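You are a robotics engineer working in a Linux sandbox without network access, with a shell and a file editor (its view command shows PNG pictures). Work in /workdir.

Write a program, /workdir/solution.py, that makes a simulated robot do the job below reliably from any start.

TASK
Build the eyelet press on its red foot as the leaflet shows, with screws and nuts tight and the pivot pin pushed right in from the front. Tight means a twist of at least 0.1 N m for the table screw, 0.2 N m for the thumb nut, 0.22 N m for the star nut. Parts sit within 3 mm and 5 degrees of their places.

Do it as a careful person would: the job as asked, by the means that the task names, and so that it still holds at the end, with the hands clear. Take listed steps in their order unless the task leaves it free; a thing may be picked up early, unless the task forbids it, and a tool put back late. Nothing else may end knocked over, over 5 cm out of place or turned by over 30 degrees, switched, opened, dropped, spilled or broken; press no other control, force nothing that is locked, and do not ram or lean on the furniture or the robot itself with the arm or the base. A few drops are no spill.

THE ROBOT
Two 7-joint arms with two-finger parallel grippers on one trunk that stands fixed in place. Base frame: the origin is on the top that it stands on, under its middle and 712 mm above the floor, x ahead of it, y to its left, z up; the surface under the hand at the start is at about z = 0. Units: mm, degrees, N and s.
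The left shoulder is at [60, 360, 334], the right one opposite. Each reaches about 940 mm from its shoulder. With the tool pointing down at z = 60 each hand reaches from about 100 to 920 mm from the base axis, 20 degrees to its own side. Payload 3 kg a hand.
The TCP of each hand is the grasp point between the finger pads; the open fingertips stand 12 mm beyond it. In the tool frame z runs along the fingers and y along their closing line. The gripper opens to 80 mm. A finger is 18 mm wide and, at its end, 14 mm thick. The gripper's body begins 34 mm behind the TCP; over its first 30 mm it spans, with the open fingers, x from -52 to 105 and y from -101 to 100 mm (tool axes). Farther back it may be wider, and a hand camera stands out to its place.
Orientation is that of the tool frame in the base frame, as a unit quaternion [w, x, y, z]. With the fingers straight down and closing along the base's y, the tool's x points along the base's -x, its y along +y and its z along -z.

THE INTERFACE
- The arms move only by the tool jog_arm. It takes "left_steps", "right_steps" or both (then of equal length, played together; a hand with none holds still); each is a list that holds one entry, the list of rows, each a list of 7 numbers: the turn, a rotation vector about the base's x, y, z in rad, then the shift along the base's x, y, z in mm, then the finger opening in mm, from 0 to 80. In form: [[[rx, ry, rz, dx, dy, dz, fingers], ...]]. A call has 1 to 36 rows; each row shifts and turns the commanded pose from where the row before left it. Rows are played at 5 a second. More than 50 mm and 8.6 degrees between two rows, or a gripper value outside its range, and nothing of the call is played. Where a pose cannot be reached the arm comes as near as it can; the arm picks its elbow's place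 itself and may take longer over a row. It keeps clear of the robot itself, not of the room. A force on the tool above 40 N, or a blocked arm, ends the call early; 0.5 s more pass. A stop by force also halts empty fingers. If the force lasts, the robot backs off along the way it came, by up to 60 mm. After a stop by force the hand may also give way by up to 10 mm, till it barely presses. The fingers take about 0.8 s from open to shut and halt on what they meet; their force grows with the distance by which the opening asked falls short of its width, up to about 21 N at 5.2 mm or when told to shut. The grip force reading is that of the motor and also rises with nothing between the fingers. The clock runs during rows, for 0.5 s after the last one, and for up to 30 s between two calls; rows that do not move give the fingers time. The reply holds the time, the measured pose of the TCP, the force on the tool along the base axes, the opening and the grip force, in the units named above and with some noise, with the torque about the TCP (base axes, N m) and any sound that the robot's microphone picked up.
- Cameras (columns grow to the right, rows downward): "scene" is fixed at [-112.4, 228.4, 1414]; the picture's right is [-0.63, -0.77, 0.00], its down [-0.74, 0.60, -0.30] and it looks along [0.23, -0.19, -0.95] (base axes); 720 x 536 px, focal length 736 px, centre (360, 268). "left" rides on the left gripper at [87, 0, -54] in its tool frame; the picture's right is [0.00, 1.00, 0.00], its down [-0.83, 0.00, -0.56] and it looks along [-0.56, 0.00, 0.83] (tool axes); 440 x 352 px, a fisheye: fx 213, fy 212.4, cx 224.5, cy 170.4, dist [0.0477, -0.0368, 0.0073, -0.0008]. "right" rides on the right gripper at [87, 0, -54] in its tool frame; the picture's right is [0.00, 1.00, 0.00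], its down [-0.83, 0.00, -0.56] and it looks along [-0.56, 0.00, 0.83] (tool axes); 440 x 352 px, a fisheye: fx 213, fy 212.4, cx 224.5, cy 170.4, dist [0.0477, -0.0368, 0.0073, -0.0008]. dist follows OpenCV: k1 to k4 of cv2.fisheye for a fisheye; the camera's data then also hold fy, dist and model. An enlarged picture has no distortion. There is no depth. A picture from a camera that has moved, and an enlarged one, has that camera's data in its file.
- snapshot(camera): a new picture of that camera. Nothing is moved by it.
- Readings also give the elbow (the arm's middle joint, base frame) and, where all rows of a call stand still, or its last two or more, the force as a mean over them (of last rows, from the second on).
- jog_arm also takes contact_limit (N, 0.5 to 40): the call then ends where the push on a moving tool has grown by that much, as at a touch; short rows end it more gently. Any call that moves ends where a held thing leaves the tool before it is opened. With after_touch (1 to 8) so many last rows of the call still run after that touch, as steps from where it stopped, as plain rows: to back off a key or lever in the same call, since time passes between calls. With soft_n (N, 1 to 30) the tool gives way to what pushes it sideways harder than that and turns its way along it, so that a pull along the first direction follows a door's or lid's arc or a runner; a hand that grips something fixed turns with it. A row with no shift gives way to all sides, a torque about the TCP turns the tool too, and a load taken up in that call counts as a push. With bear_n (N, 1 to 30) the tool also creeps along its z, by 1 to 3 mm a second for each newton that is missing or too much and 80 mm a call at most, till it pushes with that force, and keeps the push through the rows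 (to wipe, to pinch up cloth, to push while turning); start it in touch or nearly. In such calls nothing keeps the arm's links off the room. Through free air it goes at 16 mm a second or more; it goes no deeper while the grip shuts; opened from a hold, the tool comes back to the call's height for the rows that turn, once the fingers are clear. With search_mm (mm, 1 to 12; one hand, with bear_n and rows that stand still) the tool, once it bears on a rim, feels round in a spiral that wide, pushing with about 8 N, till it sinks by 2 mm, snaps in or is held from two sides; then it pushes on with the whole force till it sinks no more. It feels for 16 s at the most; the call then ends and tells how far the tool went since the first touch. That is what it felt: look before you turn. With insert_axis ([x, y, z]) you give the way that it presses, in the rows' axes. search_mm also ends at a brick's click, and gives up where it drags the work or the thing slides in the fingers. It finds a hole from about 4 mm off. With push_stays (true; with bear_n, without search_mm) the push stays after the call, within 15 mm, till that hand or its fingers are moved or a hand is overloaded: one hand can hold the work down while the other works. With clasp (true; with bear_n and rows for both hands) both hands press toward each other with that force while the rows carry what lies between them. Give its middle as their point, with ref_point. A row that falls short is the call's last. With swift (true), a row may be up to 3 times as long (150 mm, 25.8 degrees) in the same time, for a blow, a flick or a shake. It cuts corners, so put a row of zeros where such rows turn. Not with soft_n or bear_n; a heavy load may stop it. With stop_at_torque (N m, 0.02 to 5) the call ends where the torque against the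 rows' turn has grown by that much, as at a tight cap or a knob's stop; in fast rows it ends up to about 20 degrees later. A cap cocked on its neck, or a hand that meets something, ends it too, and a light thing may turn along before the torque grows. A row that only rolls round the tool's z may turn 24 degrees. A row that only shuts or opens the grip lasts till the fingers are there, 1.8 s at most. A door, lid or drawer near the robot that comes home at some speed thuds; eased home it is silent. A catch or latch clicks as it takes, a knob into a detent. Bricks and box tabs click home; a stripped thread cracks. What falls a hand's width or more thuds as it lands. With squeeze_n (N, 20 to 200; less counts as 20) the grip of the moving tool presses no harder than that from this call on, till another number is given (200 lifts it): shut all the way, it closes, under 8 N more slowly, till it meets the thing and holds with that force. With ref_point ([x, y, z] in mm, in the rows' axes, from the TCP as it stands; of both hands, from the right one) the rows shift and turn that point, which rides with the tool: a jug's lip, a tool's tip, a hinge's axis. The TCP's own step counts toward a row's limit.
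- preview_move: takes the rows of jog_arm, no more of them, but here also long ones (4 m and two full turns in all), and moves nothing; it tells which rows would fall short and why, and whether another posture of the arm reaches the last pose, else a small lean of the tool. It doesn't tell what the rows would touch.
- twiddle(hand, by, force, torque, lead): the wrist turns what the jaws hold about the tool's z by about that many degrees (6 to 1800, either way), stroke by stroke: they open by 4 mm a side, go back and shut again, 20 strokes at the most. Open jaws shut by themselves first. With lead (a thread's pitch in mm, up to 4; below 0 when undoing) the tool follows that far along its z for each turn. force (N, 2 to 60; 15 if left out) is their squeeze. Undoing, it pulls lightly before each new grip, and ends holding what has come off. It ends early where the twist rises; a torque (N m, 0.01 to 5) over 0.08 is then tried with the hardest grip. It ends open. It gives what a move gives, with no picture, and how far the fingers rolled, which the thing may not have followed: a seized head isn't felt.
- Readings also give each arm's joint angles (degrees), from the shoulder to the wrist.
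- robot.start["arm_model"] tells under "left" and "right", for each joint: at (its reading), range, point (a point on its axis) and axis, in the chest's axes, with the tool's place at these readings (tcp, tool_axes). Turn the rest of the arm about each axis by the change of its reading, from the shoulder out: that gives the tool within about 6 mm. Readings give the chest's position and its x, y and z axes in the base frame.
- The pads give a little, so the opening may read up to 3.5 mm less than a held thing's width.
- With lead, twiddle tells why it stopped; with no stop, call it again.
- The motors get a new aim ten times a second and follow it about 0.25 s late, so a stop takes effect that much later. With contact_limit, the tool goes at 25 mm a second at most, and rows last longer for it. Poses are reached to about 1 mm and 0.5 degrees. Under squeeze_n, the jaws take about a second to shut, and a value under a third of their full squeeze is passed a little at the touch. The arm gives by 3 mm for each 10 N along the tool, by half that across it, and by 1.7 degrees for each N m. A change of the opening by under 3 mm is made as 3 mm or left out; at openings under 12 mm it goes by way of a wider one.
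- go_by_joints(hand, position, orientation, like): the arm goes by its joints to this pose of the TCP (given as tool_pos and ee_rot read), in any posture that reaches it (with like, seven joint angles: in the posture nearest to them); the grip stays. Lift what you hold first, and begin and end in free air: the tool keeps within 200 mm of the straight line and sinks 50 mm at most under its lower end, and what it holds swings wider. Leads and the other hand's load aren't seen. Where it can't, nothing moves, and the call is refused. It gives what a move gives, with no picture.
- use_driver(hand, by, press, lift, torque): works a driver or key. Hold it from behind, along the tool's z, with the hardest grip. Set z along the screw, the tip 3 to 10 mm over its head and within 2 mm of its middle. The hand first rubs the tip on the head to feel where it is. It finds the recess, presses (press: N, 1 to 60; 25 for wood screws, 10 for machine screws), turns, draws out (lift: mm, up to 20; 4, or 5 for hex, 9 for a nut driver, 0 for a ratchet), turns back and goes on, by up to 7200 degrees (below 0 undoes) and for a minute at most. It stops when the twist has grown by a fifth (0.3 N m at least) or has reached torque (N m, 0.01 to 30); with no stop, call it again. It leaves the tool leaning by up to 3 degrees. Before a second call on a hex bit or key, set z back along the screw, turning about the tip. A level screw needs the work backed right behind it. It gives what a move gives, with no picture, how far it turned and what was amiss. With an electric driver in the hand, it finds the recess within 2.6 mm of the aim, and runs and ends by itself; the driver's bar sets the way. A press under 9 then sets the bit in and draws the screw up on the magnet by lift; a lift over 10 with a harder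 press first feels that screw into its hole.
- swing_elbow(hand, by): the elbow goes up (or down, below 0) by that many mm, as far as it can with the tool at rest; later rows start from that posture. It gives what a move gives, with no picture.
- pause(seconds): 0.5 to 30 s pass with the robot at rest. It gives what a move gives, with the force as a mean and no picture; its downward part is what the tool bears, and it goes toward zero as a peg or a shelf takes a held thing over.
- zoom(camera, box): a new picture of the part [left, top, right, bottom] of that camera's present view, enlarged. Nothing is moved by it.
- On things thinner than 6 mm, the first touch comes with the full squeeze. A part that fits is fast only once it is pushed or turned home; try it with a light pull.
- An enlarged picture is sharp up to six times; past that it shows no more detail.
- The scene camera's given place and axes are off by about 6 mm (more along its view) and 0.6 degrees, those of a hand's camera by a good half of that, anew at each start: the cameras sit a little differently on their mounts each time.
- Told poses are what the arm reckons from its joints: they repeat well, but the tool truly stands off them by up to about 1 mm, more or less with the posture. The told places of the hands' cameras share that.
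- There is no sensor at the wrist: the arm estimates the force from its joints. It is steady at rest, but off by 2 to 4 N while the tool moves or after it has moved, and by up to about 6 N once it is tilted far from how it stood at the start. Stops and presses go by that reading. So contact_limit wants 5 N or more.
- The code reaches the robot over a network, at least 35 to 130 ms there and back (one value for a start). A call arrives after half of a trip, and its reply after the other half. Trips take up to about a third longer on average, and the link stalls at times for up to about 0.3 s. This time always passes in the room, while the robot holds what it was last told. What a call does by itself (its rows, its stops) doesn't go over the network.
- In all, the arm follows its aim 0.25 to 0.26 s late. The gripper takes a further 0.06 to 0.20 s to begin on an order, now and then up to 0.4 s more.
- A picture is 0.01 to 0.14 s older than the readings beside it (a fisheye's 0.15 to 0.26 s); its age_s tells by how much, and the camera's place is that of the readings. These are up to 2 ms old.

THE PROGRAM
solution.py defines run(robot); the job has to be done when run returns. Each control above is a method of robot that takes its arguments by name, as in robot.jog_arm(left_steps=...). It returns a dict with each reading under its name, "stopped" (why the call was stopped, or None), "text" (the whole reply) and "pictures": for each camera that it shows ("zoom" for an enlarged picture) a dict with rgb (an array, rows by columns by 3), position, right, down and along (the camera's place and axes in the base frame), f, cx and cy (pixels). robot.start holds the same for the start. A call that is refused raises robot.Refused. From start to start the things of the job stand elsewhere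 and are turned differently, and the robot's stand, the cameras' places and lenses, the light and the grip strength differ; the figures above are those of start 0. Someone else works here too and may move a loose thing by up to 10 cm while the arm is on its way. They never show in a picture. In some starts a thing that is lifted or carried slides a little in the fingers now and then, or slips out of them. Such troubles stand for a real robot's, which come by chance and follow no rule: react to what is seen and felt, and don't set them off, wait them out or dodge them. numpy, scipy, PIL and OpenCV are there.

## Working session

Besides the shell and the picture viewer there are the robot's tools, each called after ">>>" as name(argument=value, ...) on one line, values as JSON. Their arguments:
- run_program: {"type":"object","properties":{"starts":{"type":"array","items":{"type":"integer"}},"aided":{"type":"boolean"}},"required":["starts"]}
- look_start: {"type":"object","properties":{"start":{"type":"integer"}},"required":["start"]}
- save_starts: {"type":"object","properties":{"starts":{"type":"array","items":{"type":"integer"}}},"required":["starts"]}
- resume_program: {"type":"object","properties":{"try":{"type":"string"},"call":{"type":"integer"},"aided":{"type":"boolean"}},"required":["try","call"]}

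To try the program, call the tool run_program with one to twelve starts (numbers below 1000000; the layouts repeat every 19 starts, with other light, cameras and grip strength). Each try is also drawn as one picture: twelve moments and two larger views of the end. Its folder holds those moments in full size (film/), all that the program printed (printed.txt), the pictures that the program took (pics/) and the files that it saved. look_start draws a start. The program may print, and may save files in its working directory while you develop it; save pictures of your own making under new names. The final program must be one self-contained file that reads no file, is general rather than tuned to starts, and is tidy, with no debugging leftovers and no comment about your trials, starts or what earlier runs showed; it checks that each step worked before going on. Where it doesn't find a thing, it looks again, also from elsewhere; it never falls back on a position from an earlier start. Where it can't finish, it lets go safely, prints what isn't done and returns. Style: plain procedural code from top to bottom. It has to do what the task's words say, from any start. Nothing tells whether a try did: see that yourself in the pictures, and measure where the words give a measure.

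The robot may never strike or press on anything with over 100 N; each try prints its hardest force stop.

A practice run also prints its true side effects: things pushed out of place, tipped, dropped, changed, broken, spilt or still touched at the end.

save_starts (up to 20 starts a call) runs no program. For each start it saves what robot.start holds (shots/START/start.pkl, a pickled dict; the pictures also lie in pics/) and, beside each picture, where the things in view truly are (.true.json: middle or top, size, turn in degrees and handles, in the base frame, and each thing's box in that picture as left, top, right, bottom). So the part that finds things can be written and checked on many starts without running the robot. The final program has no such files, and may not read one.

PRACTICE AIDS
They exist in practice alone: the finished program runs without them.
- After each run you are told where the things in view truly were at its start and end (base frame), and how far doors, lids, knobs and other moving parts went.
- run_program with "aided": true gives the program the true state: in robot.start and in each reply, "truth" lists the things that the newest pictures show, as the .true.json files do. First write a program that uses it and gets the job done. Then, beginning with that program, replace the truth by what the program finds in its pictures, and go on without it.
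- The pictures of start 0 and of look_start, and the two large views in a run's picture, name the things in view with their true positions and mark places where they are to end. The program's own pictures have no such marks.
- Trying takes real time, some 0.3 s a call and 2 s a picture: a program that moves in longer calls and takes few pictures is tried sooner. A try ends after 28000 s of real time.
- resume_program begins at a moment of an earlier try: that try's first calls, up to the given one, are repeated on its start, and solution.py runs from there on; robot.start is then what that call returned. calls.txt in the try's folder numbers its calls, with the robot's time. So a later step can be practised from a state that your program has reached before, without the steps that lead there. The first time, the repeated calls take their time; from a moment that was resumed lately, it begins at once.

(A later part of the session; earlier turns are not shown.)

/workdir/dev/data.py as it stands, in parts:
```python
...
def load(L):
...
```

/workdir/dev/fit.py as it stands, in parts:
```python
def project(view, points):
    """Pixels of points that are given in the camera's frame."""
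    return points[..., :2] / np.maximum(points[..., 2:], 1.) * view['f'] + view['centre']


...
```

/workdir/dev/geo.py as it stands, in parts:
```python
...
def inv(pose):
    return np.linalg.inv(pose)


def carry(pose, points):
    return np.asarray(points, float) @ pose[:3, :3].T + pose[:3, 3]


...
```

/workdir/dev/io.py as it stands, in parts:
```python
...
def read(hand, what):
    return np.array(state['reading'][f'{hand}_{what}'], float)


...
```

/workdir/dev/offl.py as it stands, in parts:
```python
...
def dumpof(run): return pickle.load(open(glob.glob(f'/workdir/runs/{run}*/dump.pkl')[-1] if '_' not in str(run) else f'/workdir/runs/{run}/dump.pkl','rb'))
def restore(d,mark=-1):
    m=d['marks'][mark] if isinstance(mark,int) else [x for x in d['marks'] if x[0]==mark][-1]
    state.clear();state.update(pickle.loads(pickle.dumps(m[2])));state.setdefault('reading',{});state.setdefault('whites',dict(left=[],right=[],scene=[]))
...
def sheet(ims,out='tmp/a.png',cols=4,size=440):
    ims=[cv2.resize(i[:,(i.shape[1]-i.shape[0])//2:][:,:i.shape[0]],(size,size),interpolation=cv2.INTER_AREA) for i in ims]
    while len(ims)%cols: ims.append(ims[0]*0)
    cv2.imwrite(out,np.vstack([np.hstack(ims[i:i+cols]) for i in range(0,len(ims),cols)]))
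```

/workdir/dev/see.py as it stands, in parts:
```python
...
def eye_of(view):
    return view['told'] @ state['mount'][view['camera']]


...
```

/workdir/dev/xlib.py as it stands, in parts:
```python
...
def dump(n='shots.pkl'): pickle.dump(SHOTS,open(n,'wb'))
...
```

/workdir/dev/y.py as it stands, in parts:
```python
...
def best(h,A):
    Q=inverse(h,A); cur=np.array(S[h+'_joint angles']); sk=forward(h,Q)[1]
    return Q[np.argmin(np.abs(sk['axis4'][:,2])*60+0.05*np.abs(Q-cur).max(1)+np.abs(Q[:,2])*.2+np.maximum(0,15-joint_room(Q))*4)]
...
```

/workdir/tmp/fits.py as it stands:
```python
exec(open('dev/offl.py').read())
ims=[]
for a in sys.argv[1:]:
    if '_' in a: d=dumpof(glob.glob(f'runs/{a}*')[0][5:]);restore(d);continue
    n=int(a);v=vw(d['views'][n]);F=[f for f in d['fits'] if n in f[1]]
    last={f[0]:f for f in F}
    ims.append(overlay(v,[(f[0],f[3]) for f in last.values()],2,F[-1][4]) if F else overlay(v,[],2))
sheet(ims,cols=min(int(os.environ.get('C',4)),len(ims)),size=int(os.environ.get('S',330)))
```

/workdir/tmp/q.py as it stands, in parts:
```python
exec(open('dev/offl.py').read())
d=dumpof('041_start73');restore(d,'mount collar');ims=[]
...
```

View /workdir/tmp/a.png

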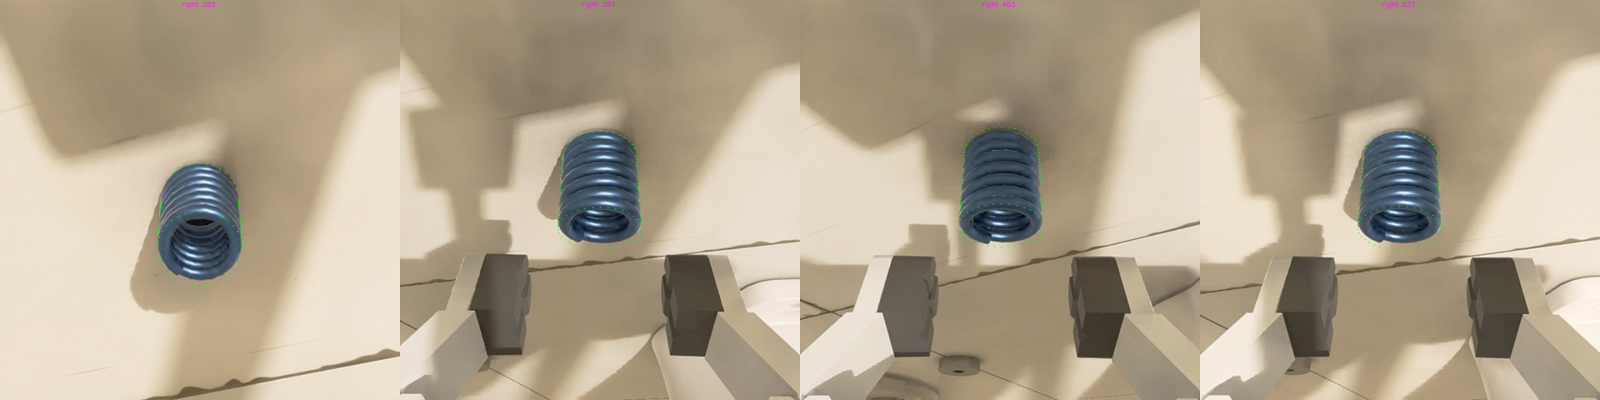

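```bash
cd /workdir && sed -n '296,362p' runs/041_start83/log.txt | sed -E 's/ +/ /g' | cut -c1-210
```

```text
[894 1321s] bring left <16> -> <left tilt 1 cost 3 0 wait -45 at (173.4 -65.4 15.4 | 100.4 -2.9 0.1) top [173. -65. 160.]> cpu 0.2
[895 1324s] > jog_arm stopped in row 15 (left hand): the force on the tool changed by as much as was asked; the commanded pose now lies on the row's line, as far along as the tool got
[900 1334s] fit driver [200, 201] d [0.72 1.46 0. ] [-0. -0. -1.03] score 0.60 sight 1.97
[900 1334s] set_down left <16> -> None cpu 0.4
[900 1334s] MARK put_back driver
[900 1334s] plan_move anvil <dict> <24> [(0.0 0.0 0.0 | 0.0 0.0 0.0)] 26.50 <function firm at 0x7f3ef91bda80> 36 -> <left tilt 0 cost 1 1 wait -45 at (438.0 -102.2 33.5 | -29.9 -0.0 0.0) top [ 438. -102. 178.]>
[905 1343s] fit anvil [202] d [-1.31 -0.69 -0.01] [ 0. -0. 0.] score 0.74 sight 1.00
[907 1349s] fit anvil [203] d [ 0.12 -0.05 -0.02] [0. 0. 0.01] score 0.76 sight 1.00
[912 1357s] fit anvil [204] hold d [ 0.15 -0.02 0.01] [0. 0.03 0. ] score 0.50 sight 0.45
[914 1360s] > jog_arm stopped in row 4 (left hand): the held thing left the tool; the commanded pose is now the measured one
[914 1360s] take anvil <left tilt 0 cost 1 1 wait -45 at (438.0 -102.2 33.5 | -29.9 -0.0 0.0) top [ 438. -102. 178.]> RAISED Blocked('the left hand was stopped: stopped in row 4 (left hand): the held thing left
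[914 1360s] TROUBLE mount anvil the left hand was stopped: stopped in row 4 (left hand): the held thing left the tool; the commanded pose is now the measured one
[914 1360s] MARK trouble
[1003 1405s] fit tray [212, 229, 241, 259, 269, 255] d [-0.63 0.01 -0. ] [ 0. -0. -0.07] score 0.54 sight 4.68
[1003 1405s] fit driver [257, 207, 266, 225, 238, 252] d [ 0.83 -0.86 -0. ] [-0. -0. -0.11] score 0.59 sight 4.67
[1003 1405s] fit guide [220, 233, 247, 257] d [-0.32 -0.13 -0. ] [ 0. -0. 0.04] score 0.51 sight 4.00
[1003 1405s] fit thumb [206, 225, 237, 251, 265] d [ 0.09 0.1 -0. ] [-0. -0. -0.] score 0.56 sight 4.53
[1003 1405s] fit tube [208, 239, 253, 266, 226, 257] d [-0.02 -0.19 -0. ] [-0. 0. -0.24] score 0.60 sight 5.00
[1003 1405s] fit arm [220, 233, 247, 260, 257] d [ 0.06 0.76 -0. ] [ 0. 0. -0.28] score 0.54 sight 4.75
[1003 1405s] fit spring [266, 209, 227, 240, 257, 253] d [-0.02 0.33 0. ] [-0. 0. 0.] score 0.50 sight 6.00
[1003 1405s] fit collar [239, 253, 266, 208, 226, 257] d [ 0.1 -0.28 -0. ] [-0. 0. 0.] score 0.60 sight 6.00
[1003 1405s] fit star [206, 225, 237, 265, 251] d [ 0.15 0.15 -0. ] [ 0. 0. -0.01] score 0.57 sight 4.00
[1003 1405s] fit lever [217, 245, 254, 271, 258] d [ 0.21 0.16 -0. ] [-0. 0. 0.02] score 0.52 sight 4.83
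[1003 1405s] MARK search anvil
[1003 1405s] found anvil (115.3 -224.1 -1.0 | 0.0 0.0 0.0) 0.32 0.26 0.26 0.25 0.22 0.21 0.17 0.15 0.05 0.05
[1014 1431s] found anvil (118.2 -221.3 -2.3 | -0.0 0.0 -0.0) 0.24 0.00
[1014 1431s] EXAMINE anvil [ 115.35 -224.09 16.03] views 275 277 0.28 (114.6 -225.5 0.0 | 0.0 0.0 0.0) 0.20 (115.8 -223.7 1.0 | 0.1 -1.3 3.0)
[1025 1448s] found anvil (367.2 -325.7 9.2 | -0.0 0.0 -0.0) 0.12 0.11 0.10 0.10 0.09 0.09
[1025 1448s] found anvil (388.4 -316.0 45.2 | 170.1 28.0 180.0) 0.11 0.11 0.09 0.09 0.09 0.08
[1025 1448s] EXAMINE anvil [ 354.57 -312.69 14.49] views 278 280 0.09 (354.9 -313.8 0.0 | 0.0 0.0 0.0) 0.09 (367.5 -314.0 23.0 | 5.0 90.0 0.0)
[1037 1470s] EXAMINE anvil [ 437.11 -103.03 17. ] views 281 283 0.00 (436.5 -103.2 0.0 | 0.1 -0.0 0.0) 0.00 (437.1 -103.3 0.0 | 0.0 -0.0 0.0)
[1049 1490s] EXAMINE anvil [334.05 -34.95 24.5 ] views 284 286 0.00 (334.2 -35.1 28.5 | -90.1 0.0 0.0) 0.00 (333.8 -35.1 21.5 | -90.1 0.0 0.0)
[1049 1490s] RESULT anvil ('(114.6 -225.5 0.0 | 128.0 -0.0 -0.0)', array([ 114.63, -225.48, 17. ]))
[1049 1490s] refresh -> None cpu 19.7
[1049 1490s] plan_move anvil <dict> <24> [(0.0 0.0 0.0 | 0.0 0.0 0.0)] 26.50 <function firm at 0x7f3ef91bda80> 36 -> <left tilt -15 cost 8 13 wait -80 at (114.6 -225.5 35.7 | -112.0 -15.0 -0.0) top [ 170. -171.
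[1059 1510s] fit anvil [287] d [-2.09 1.82 -0. ] [-0. -0. -0.] score 0.06 sight 0.70
[1059 1510s] take anvil <left tilt -15 cost 8 13 wait -80 at (114.6 -225.5 35.7 | -112.0 -15.0 -0.0) top [ 170. -171. 177.]> RAISED Trouble('the anvil is not where it was')
[1059 1510s] TROUBLE mount anvil the anvil is not where it was
[1059 1510s] MARK trouble
[1149 1547s] fit tray [295, 322, 338, 355] d [-0.46 0. -0. ] [ 0. 0. -0.04] score 0.62 sight 3.47
[1149 1547s] fit driver [308, 290, 352, 319, 339, 335] d [ 0.62 0.06 -0.01] [-0. -0. -0.37] score 0.48 sight 6.00
[1149 1547s] fit guide [356, 303, 314, 329, 345] d [-0.24 -0.51 -0.01] [ 0. -0. 0.08] score 0.60 sight 3.49
[1149 1547s] fit thumb [319, 351, 289, 338, 334] d [ 0.2 0.21 -0. ] [0. 0. 0.] score 0.61 sight 3.40
[1149 1547s] fit tube [352, 291, 308, 320, 340, 336] d [ 0.3 -0.02 -0.01] [-0. 0. -0.09] score 0.62 sight 6.00
[1149 1547s] fit arm [303, 329, 345, 360, 314] d [ 0.32 0.77 -0.01] [ 0. -0. -0.33] score 0.47 sight 5.00
[1149 1547s] fit spring [292, 309, 321, 341, 336] d [-0.11 -0.04 0. ] [-0. 0. 0.] score 0.47 sight 5.00
[1149 1547s] fit collar [352, 291, 308, 320, 340, 336] d [ 0.25 0.01 -0. ] [-0. -0. -0.] score 0.59 sight 6.00
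[1149 1547s] fit star [289, 322, 338, 351, 334] d [-0.5 -0.07 0. ] [0. 0. 0.07] score 0.59 sight 4.00
[1149 1547s] fit lever [300, 327, 342, 358] d [-0.04 0.08 -0. ] [-0. 0. 0.07] score 0.57 sight 3.77
[1149 1547s] MARK search anvil
[1149 1547s] found anvil (121.6 -221.0 -0.9 | -0.0 0.0 0.0) 0.40 0.33 0.27 0.24 0.23 0.15 0.14 0.14 0.13 0.11
[1165 1580s] found anvil (113.9 -228.5 -2.6 | -0.1 -0.0 -0.0) 0.30 0.00 0.00
[1165 1580s] EXAMINE anvil [ 121.56 -221.05 16.14] views 363 365 0.23 (115.1 -226.4 0.0 | 128.0 -0.0 -0.0) 0.22 (115.0 -226.8 0.0 | -0.1 0.0 -0.0)
[1176 1596s] EXAMINE anvil [ 437.11 -103.03 17. ] views 366 368 0.00 (436.7 -102.6 0.0 | 0.1 -0.0 0.0) 0.00 (437.0 -103.4 0.0 | 0.0 -0.0 0.0)
[1188 1616s] EXAMINE anvil [334.05 -34.95 24.5 ] views 369 371 0.00 (334.0 -35.1 28.5 | -90.1 0.0 0.0) 0.00 (333.6 -35.8 21.5 | -90.1 0.0 0.0)
[1200 1638s] found anvil (282.6 -414.6 18.5 | 7.7 90.0 -0.2) 0.23 0.14 0.09 0.08 0.07 0.07
[1200 1638s] found anvil (314.8 -405.0 33.3 | 50.2 28.0 180.0) 0.31 0.29 0.15 0.15 0.12 0.06
[1200 1638s] found anvil (305.3 -430.5 24.6 | 70.9 76.0 -0.0) 0.20 0.19 0.19 0.18 0.17 0.08
[1200 1638s] EXAMINE anvil [ 306.79 -413.23 17.87] views 372 374 0.24 (310.9 -402.3 33.0 | 70.1 29.1 178.5) 0.24 (311.1 -403.0 32.3 | 70.6 28.0 180.0)
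[1212 1657s] found anvil (396.5 -356.7 17.5 | 89.8 90.0 0.0) 0.12 0.11 0.10 0.10 0.09 0.08
[1212 1657s] found anvil (356.1 -288.9 17.0 | -88.5 76.0 -0.0) 0.11 0.11 0.10 0.10 0.10 0.06
[1212 1657s] EXAMINE anvil [ 355.54 -313.14 16.36] views 375 377 0.12 (396.4 -357.4 18.0 | 90.4 90.0 0.0) 0.11 (396.3 -357.6 23.0 | -87.1 90.0 -179.8)
[1212 1657s] RESULT anvil False
[1212 1657s] refresh -> None cpu 22.2
[1212 1657s] TROUBLE mount anvil the anvil is not to be found
[1212 1657s] MARK trouble
[1302 1698s] fit tray [385, 402, 415, 430, 445] d [ 0.04 0.13 -0.01] [ 0. -0. -0.02] score 0.58 sight 4.43
```

```bash
cd /workdir && ls runs/041_start83 runs/041_start83/film | head -40; python - <<'E'
import pickle,glob
d=pickle.load(open('runs/041_start83/dump.pkl','rb'))
m=[x for x in d['marks'] if x[0]=='take_stock parts'][0]
for k,v in m[2]['things'].items(): print(k, v[:3,3].round())
E
C=4 S=400 python tmp/fits.py 041_start83 203 204 275 287
```

```text
runs/041_start83:
calls.txt
dump.pkl
film
film.png
log.txt
pics
printed.txt
solution.py

runs/041_start83/film:
00_0s.png
01_45s.png
02_127s.png
03_242s.png
04_377s.png
05_584s.png
06_841s.png
07_1047s.png
08_1288s.png
09_1668s.png
10_2056s.png
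11_2521s.png
foot [334. -35.  -0.]
fan [452. 350.   1.]
leaflet [ 495. -131.    2.]
table [306. 124.   0.]
tube [152. 105.   0.]
guide [463. 157.   0.]
star [ 220. -350.    0.]
collar [218. 122.   0.]
thumb [ 110. -228.    0.]
driver [ 181. -106.    9.]
anvil [ 438. -102.    0.]
tray [ 366. -336.    0.]
lever [ 514. -459.    9.]
arm [397.  50.   0.]
spring [186. 241.   0.]
screw1 [ 410. -258.    8.]
screw2 [ 414. -301.    8.]
ram [ 424. -403.    8.]
pin [ 316. -410.   20.]
```

View /workdir/tmp/a.png

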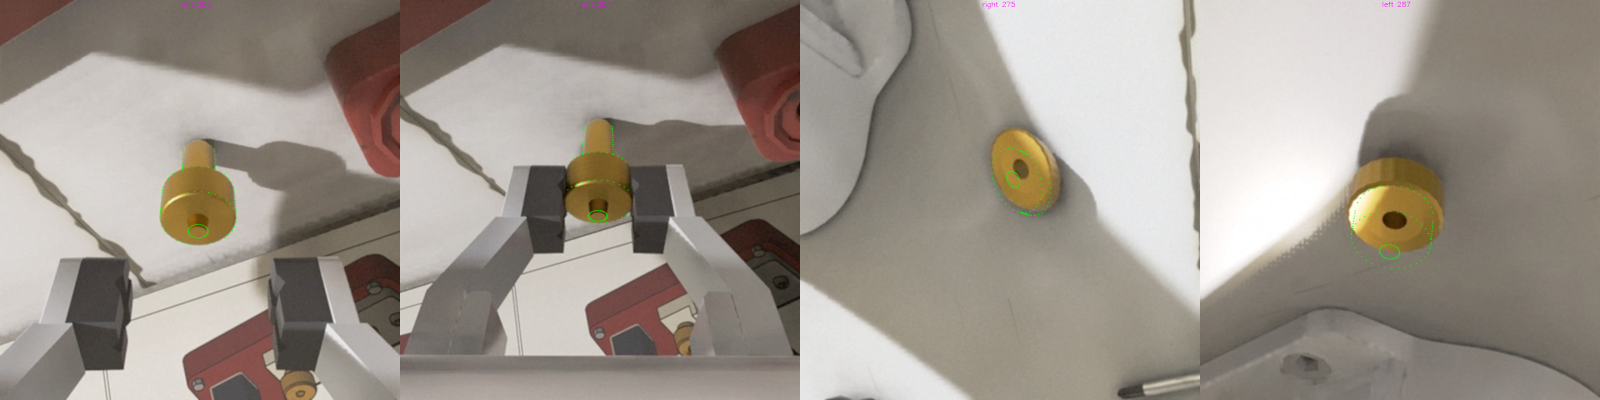

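View /workdir/runs/041_start83/film.png

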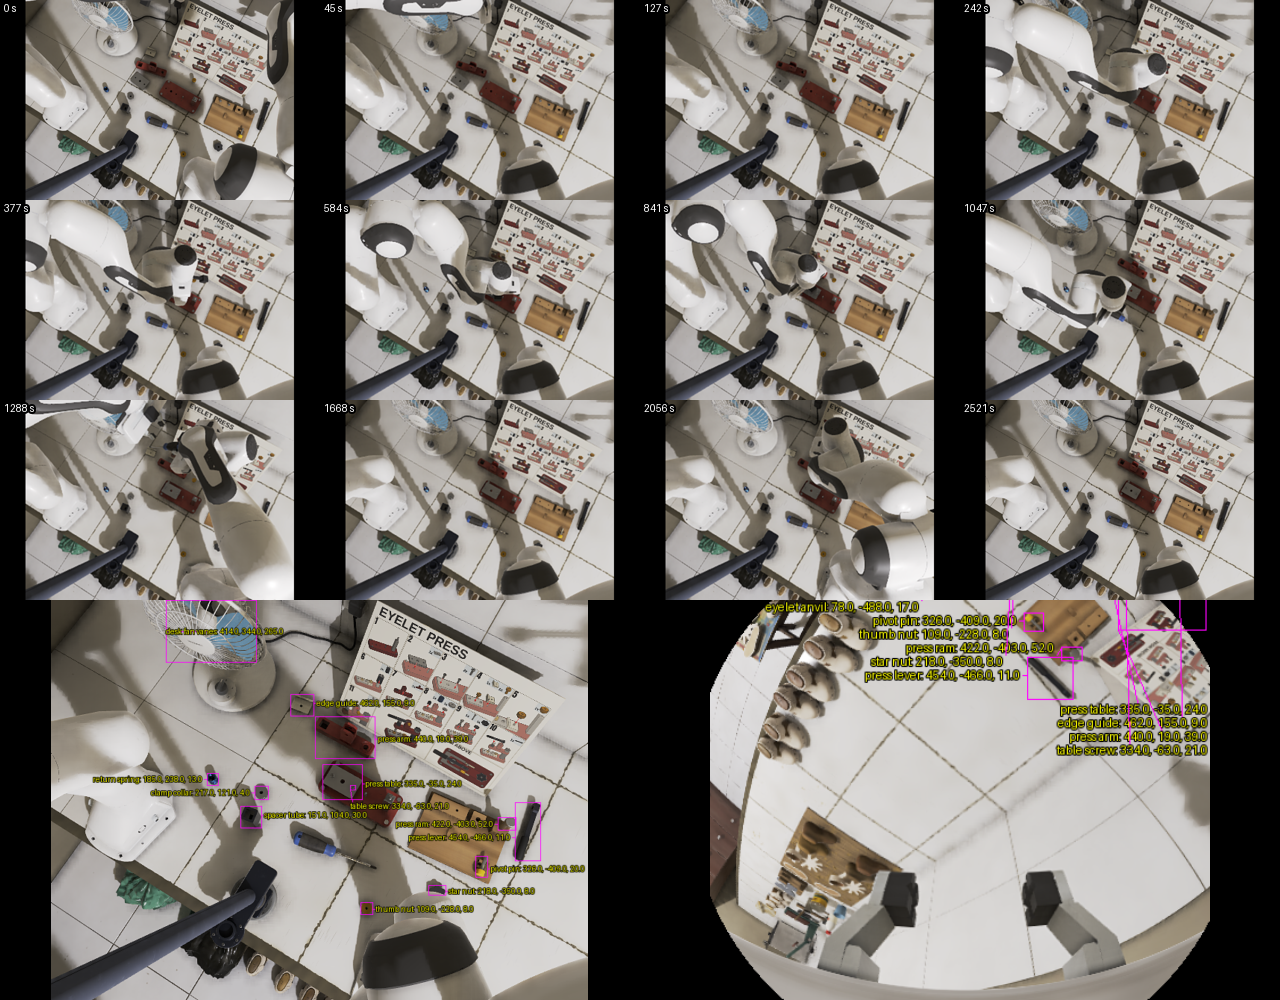

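```bash
cd /workdir && cat dev/offl.py && cat > tmp/spot.py <<'E'
exec(open('dev/offl.py').read())
d=dumpof(sys.argv[1]);restore(d)
P=np.array([float(x) for x in sys.argv[2].split(',')]);a,b=map(int,sys.argv[3].split('-'));R=float(os.environ.get('R',60))
ims=[]
for n in range(a,min(b+1,len(d['views']))):
    v=d['views'][n];loc=carry(inv(eye_of(v)),P);p=project(v,loc)
    if loc[2]>20 and (p>0).all() and (p<v['size']).all():
        im=cv2.imdecode(v['jpg'],1);h=R*v['f']/loc[2]
        M=np.array([[100/h,0,100-p[0]*100/h],[0,100/h,100-p[1]*100/h]])
        c=cv2.warpAffine(im,M,(200,200),flags=cv2.INTER_CUBIC);cv2.putText(c,'%s %d'%(v['camera'],n),(3,14),0,.5,(255,0,255),1);ims.append(c)
print(len(ims));sheet(ims[:40],cols=8,size=200)
E
python tmp/spot.py 041_start83 78,-488,17 0-460
```

```text
# offline: loads all final modules; restore(run, mark) sets state from a dump
import pickle,time,sys,glob,os
for f in 'head geo kin mod parts fit see body io plan find survey grasp handle drive job'.split():
    if os.path.exists(f'/workdir/dev/{f}.py'): exec(compile(open(f'/workdir/dev/{f}.py').read(),f+'.py','exec'))
np.set_printoptions(precision=2,suppress=True,linewidth=170)
def pp(T): return '(%.1f %.1f %.1f | %.1f %.1f %.1f)' % (*T[:3, 3], *Rotation.from_matrix(T[:3, :3]).as_euler('ZYX', degrees=True))
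def dumpof(run): return pickle.load(open(glob.glob(f'/workdir/runs/{run}*/dump.pkl')[-1] if '_' not in str(run) else f'/workdir/runs/{run}/dump.pkl','rb'))
def restore(d,mark=-1):
    m=d['marks'][mark] if isinstance(mark,int) else [x for x in d['marks'] if x[0]==mark][-1]
    state.clear();state.update(pickle.loads(pickle.dumps(m[2])));state.setdefault('reading',{});state.setdefault('whites',dict(left=[],right=[],scene=[]))
def vw(w):
    rgb=cv2.imdecode(w['jpg'],1);t=w['told']
    v=make_view(w['camera'],dict(rgb=rgb,position=t[:3,3],right=t[:3,0],down=t[:3,1],along=t[:3,2],f=w['f'],cx=w['centre'][0],cy=w['centre'][1]))
    return dict(w,tone=v['tone'],rgb=rgb)
def overlay(v,items=(),k=1,things=None):
    im=cv2.resize((255*(v['rgb']/255.)**.7).astype(np.uint8)[:,:,::-1],None,fx=k,fy=k,interpolation=cv2.INTER_CUBIC)
    for n,T in items:
        w=screened(v,n,T,things if things is not None else dict(items));m=model_of(n);to=inv(eye_of(v))@T
        for u in project(v,carry(to,m['points'][in_sight(m,w,to,w['blockers'])])): cv2.circle(im,tuple(int(a) for a in (u*k-.5)*16),10,(0,255,0),-1,cv2.LINE_AA,4)
    cv2.putText(im,'%s %s'%(v['camera'],v.get('n')),(im.shape[1]//2-40,14),0,.5,(255,0,255),1)
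    return im
def sheet(ims,out='tmp/a.png',cols=4,size=440):
    ims=[cv2.resize(i[:,(i.shape[1]-i.shape[0])//2:][:,:i.shape[0]],(size,size),interpolation=cv2.INTER_AREA) for i in ims]
    while len(ims)%cols: ims.append(ims[0]*0)
    cv2.imwrite(out,np.vstack([np.hstack(ims[i:i+cols]) for i in range(0,len(ims),cols)]))
76
```

View /workdir/tmp/a.png

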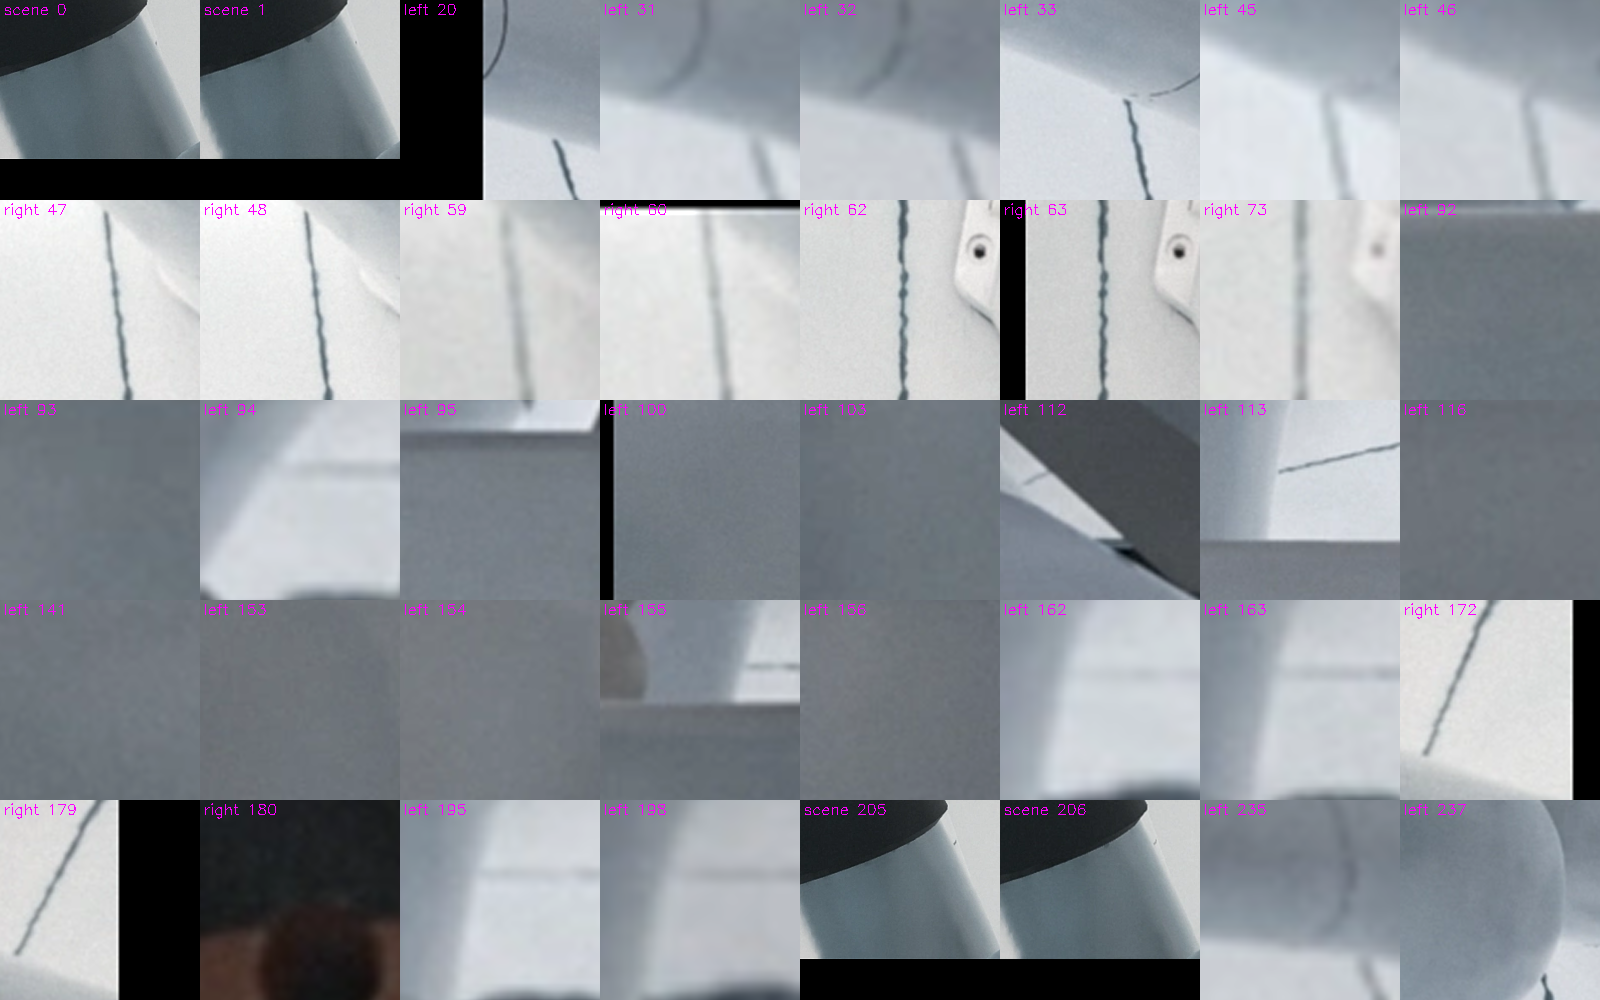

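```bash
cd /workdir && sed -i 's/if loc\[2\]>20 and/if v["camera"] in os.environ.get("CAM","left right scene") and loc[2]>20 and/' tmp/spot.py && CAM=right python tmp/spot.py 041_start83 78,-488,17 205-460
```

```text
21
```

View /workdir/tmp/a.png

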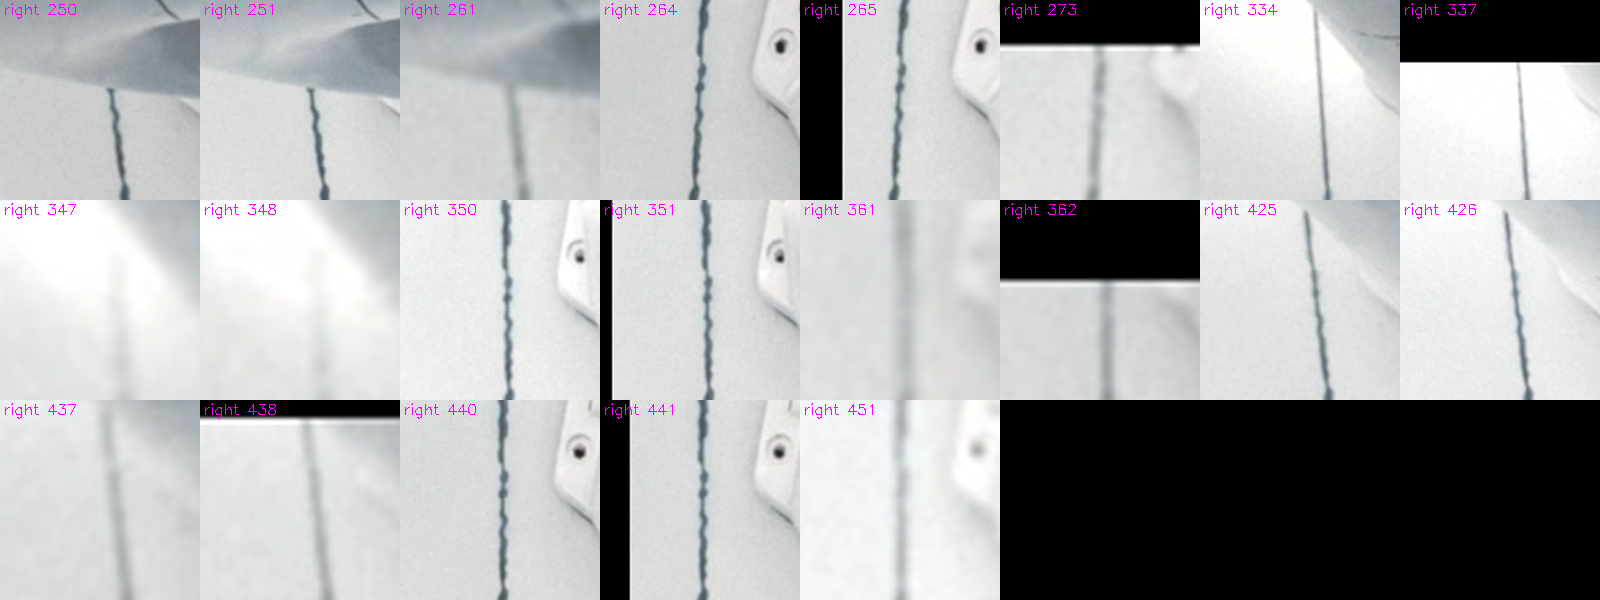

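```bash
cd /workdir && CAM=right python tmp/spot.py 041_start83 78,-488,17 460-1200; cp tmp/a.png tmp/b.png; R=150 python tmp/spot.py 041_start83 438,-102,17 205-300; python -c "
import cv2,numpy as np
a=cv2.imread('tmp/b.png');b=cv2.imread('tmp/a.png');cv2.imwrite('tmp/a.png',np.vstack([cv2.resize(a,None,fx=1,fy=.6),b[:600]]))"
```

```text
35
29
```

View /workdir/tmp/a.png

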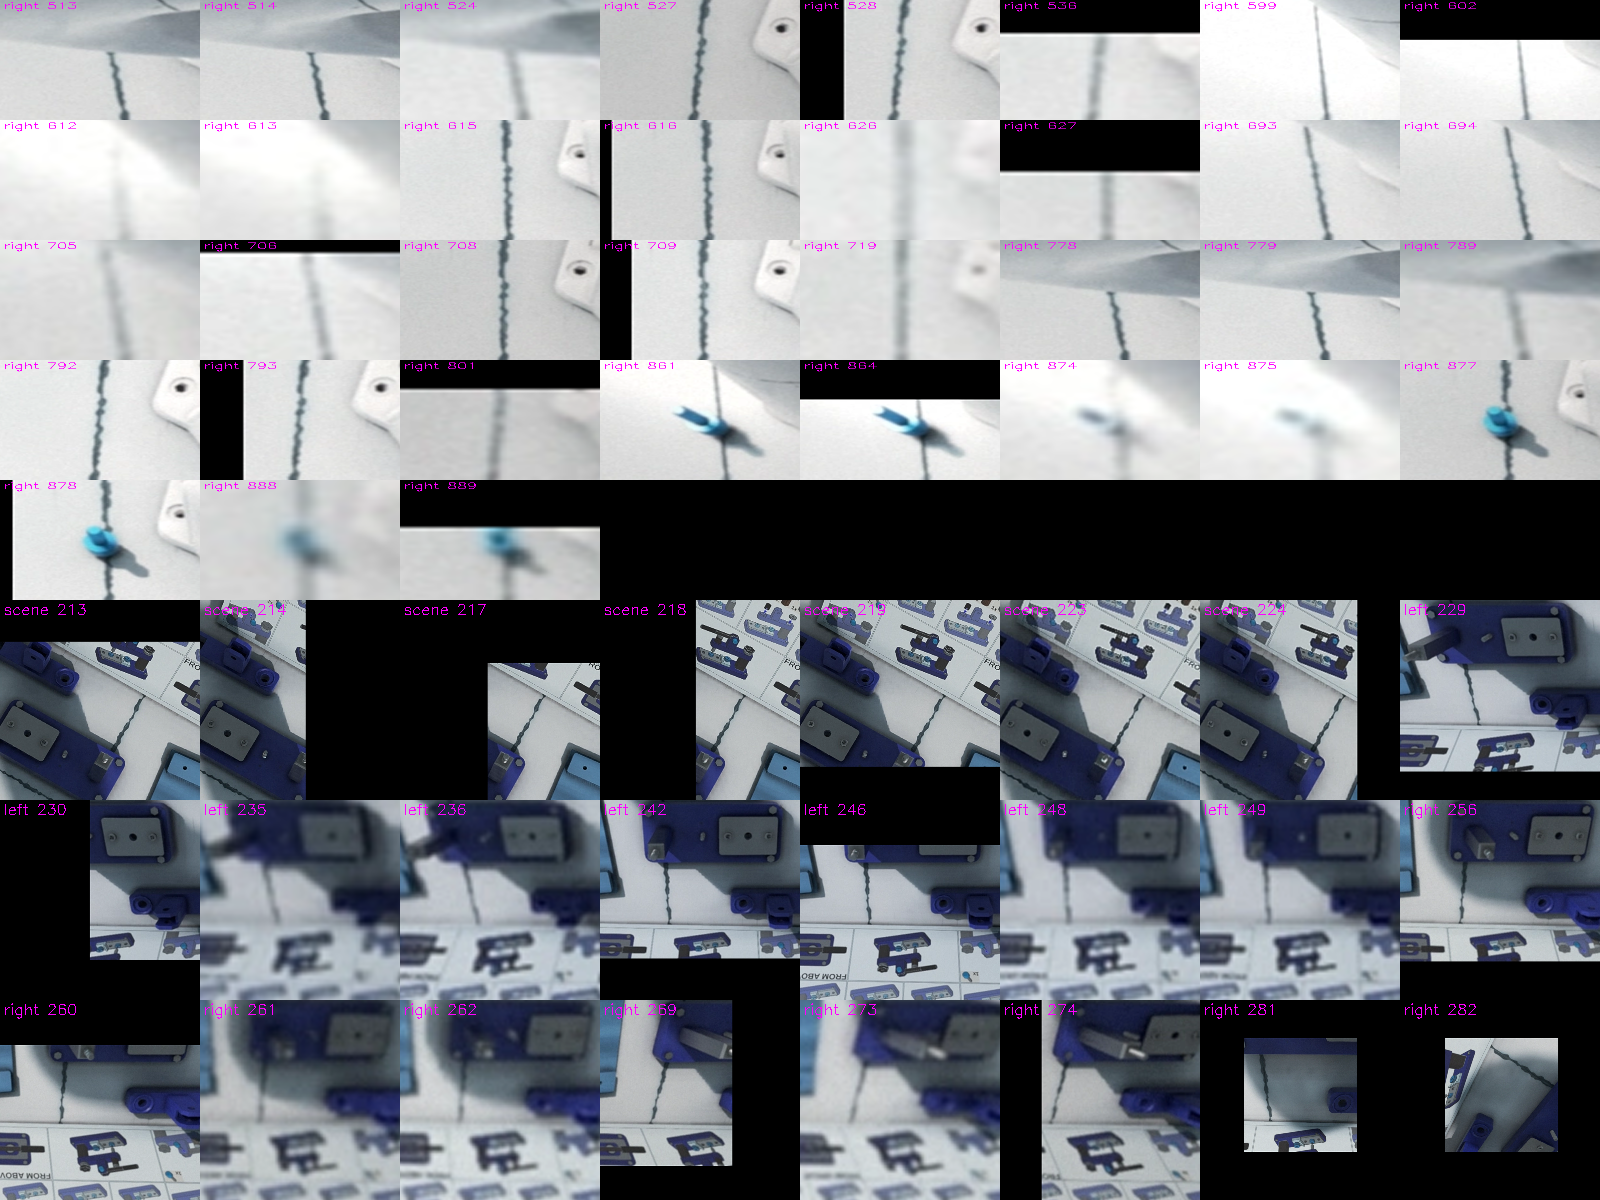

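```bash
cd /workdir && sed -i 's/im=cv2.imdecode(v\[.jpg.\],1);/im=cv2.imdecode(v["jpg"],1)[:,:,::-1];/' tmp/spot.py && cat > tmp/mosaic.py <<'E'
exec(open('dev/offl.py').read())
d=dumpof(sys.argv[1]);restore(d);outs=[]
for rng in sys.argv[2:]:
  a,b=map(int,rng.split('-'))
  for cam in os.environ.get('CAM','scene left right').split():
    out=np.zeros((900,1600,3),np.uint8);best=np.full((900,1600),1e9)
    for n in range(a,b+1):
        v=d['views'][n]
        if v['camera']!=cam: continue
        to=inv(eye_of(v));K=np.array([[v['f'],0,v['centre'][0]],[0,v['f'],v['centre'][1]],[0,0,1]])
        H=K@(to@np.array([[0,-1,0,0],[-1,0,0,0],[750,700,10,1]],float).T)[:3]
        im=cv2.imdecode(v['jpg'],1)[:,:,::-1].copy()
        w=cv2.warpPerspective(im,H,(1600,900),flags=cv2.WARP_INVERSE_MAP|1);m=cv2.warpPerspective(np.ones(im.shape[:2],np.uint8),H,(1600,900),flags=cv2.WARP_INVERSE_MAP)
        e=eye_of(v)[:3,3];X,Y=np.meshgrid(750-np.arange(900),700-np.arange(1600),indexing='ij')
        q=np.sqrt((X-e[0])**2+(Y-e[1])**2+e[2]**2)+3e4/v['f'];ok=(m>0)&(q<best)&((to[2,0]*X+to[2,1]*Y+to[2,3])>0);out[ok]=w[ok];best[ok]=q[ok]
    outs.append(cv2.resize(out,None,fx=.75,fy=.75,interpolation=cv2.INTER_AREA))
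cv2.imwrite('tmp/a.png',np.vstack(outs))
E
CAM="scene right" python tmp/mosaic.py 041_start83 205-274
```

```text
(no output)
```

View /workdir/tmp/a.png

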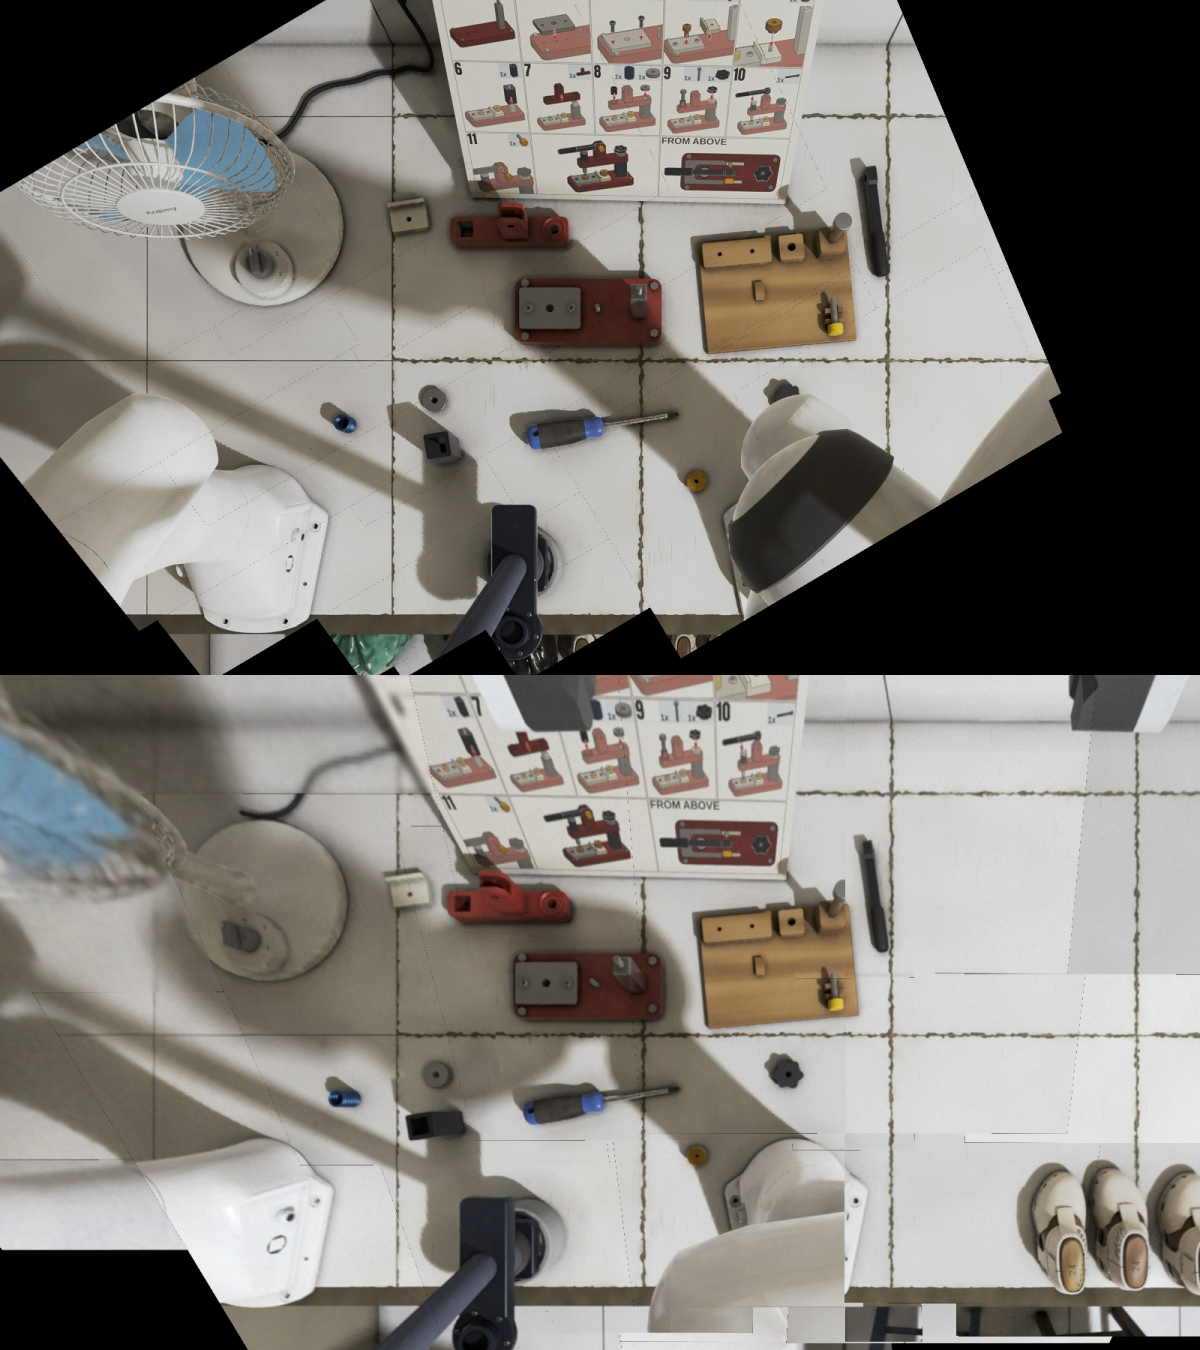

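```bash
cd /workdir && sed -n '362,520p' runs/041_start83/log.txt | grep -E "  >|EXAMINE|REFUSED" | sed -E 's/ +/ /g' | cut -c1-150 | tail -22; sed -n '910,922p' runs/041_start83/calls.txt | cut -c1-200; C=4 S=400 python tmp/fits.py 041_start83 235 249 287 284
```

```text
[1495 1925s] EXAMINE anvil [334.05 -34.95 24.5 ] views 547 549 0.00 (334.1 -35.0 28.5 | -90.1 0.0 0.0) 0.00 (334.6 -35.8 21.5 | -90.1 0.0 0.0)
[1508 1946s] EXAMINE anvil [ 355.74 -427.69 9.46] views 550 552 0.22 (340.6 -403.5 30.6 | -174.3 90.0 0.0) 0.16 (340.8 -403.7 30.9 | -178.3 86.6 -2.5)
[1607 2008s] EXAMINE anvil [ 114.41 -232.24 17.06] views 628 630 0.26 (114.6 -226.6 0.3 | 128.2 2.5 2.2) 0.25 (114.5 -226.0 0.0 | 128.0 -0.0 -0.0)
[1619 2031s] EXAMINE anvil [ 305.91 -414.77 16.59] views 631 633 0.18 (304.8 -430.8 25.2 | 70.4 76.0 -0.0) 0.17 (314.0 -418.0 8.0 | 0.2 -0.0 -0.0)
[1632 2053s] EXAMINE anvil [ 437.11 -103.03 17. ] views 634 636 0.00 (437.0 -103.2 0.0 | 0.0 -0.0 0.0) 0.00 (437.0 -103.2 0.0 | 0.0 -0.0 0.0)
[1643 2072s] EXAMINE anvil [334.05 -34.95 24.5 ] views 637 639 0.00 (334.3 -35.3 28.5 | -90.1 0.0 0.0) 0.00 (333.6 -35.2 21.5 | -90.1 0.0 0.0)
[1655 2090s] EXAMINE anvil [ 355.37 -313.26 16.5 ] views 640 642 0.10 (349.7 -305.4 31.2 | 129.7 28.0 -180.0) 0.10 (390.2 -316.2 13.0 | 0.0 0.0 -0.0)
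[1667 2112s] EXAMINE anvil [ 376.4 -425.19 7.69] views 643 645 0.09 (334.1 -408.2 18.0 | 29.9 90.0 0.0) 0.09 (410.0 -399.2 27.3 | -174.8 89.3 -91.1)
[1768 2174s] EXAMINE anvil [ 113.67 -233.44 18.1 ] views 721 723 0.26 (114.8 -225.8 0.0 | 128.0 -0.0 0.0) 0.24 (118.9 -221.0 0.0 | 0.0 0.0 -0.0)
[1780 2194s] EXAMINE anvil [ 437.11 -103.03 17. ] views 724 726 0.00 (437.1 -103.5 0.0 | 0.0 0.0 0.0) 0.00 (437.1 -103.5 0.0 | 0.0 0.0 0.0)
[1791 2212s] EXAMINE anvil [334.05 -34.95 24.5 ] views 727 729 0.00 (334.2 -35.0 28.5 | -90.1 0.0 0.0) 0.00 (334.5 -36.1 21.5 | -90.1 0.0 0.0)
[1803 2231s] EXAMINE anvil [ 358.23 -312.36 15.73] views 730 732 0.15 (420.1 -331.0 18.0 | -174.0 90.0 0.0) 0.11 (366.1 -315.1 31.2 | -19.5 28.0 180.0
[1901 2299s] EXAMINE anvil [ 114.38 -223.85 16.12] views 803 805 0.27 (114.3 -226.0 0.0 | 0.0 0.0 0.0) 0.26 (117.7 -225.0 1.2 | 0.0 -6.2 1.1)
[1914 2320s] EXAMINE anvil [ 437.11 -103.03 17. ] views 806 808 0.00 (437.5 -103.1 0.0 | 0.0 0.0 0.0) 0.00 (437.5 -103.0 0.0 | 0.0 0.0 0.0)
[1926 2339s] EXAMINE anvil [334.05 -34.95 24.5 ] views 809 811 0.00 (334.3 -35.1 28.5 | -90.1 0.0 0.0) 0.00 (334.1 -35.7 21.5 | -90.1 0.0 0.0)
[1938 2358s] EXAMINE anvil [ 357.94 -311.71 15.65] views 812 814 0.12 (420.0 -331.8 18.0 | -174.4 90.0 0.0) 0.10 (420.1 -331.4 19.9 | -35.3 89.4 139.4
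[2027 2399s] EXAMINE anvil [ 85.5 -486.85 9.47] views 890 889
[2039 2427s] EXAMINE anvil [ 307.7 -413.5 18.14] views 890 892 0.26 (311.8 -403.3 35.1 | 70.4 27.1 -179.3) 0.26 (311.2 -403.2 32.6 | 70.2 28.0 180.0)
[2053 2453s] EXAMINE anvil [ 114.63 -225.48 17. ] views 893 895 0.30 (114.3 -225.6 0.0 | 128.0 -0.0 -0.0) 0.30 (114.3 -225.6 0.0 | 128.0 -0.0 -0.0)
[2065 2473s] EXAMINE anvil [ 437.11 -103.03 17. ] views 896 898 0.00 (436.8 -102.8 0.0 | 0.1 -0.0 0.0) 0.00 (437.0 -102.8 0.0 | -0.0 -0.0 -0.0)
[2077 2493s] EXAMINE anvil [334.05 -34.95 24.5 ] views 899 901 0.00 (334.2 -34.9 28.5 | -90.1 0.0 0.0) 0.00 (334.1 -36.1 21.5 | -90.1 0.0 0.0)
[2089 2511s] EXAMINE anvil [ 359.27 -312.75 15.52] views 902 904 0.13 (419.9 -330.9 18.0 | -173.7 90.0 0.0) 0.10 (352.5 -285.7 23.0 | -87.5 90.0 -6.7)
910 1355.1 s jog_arm
911 1356.7 s jog_arm
912 1356.8 s zoom
913 1358.5 s jog_arm
914 1359.7 s jog_arm
915 1364.9 s jog_arm
916 1366.5 s jog_arm
917 1368.9 s go_by_joints
918 1370.6 s go_by_joints
919 1373.0 s go_by_joints
920 1373.0 s zoom
921 1373.2 s zoom
922 1373.6 s zoom
```

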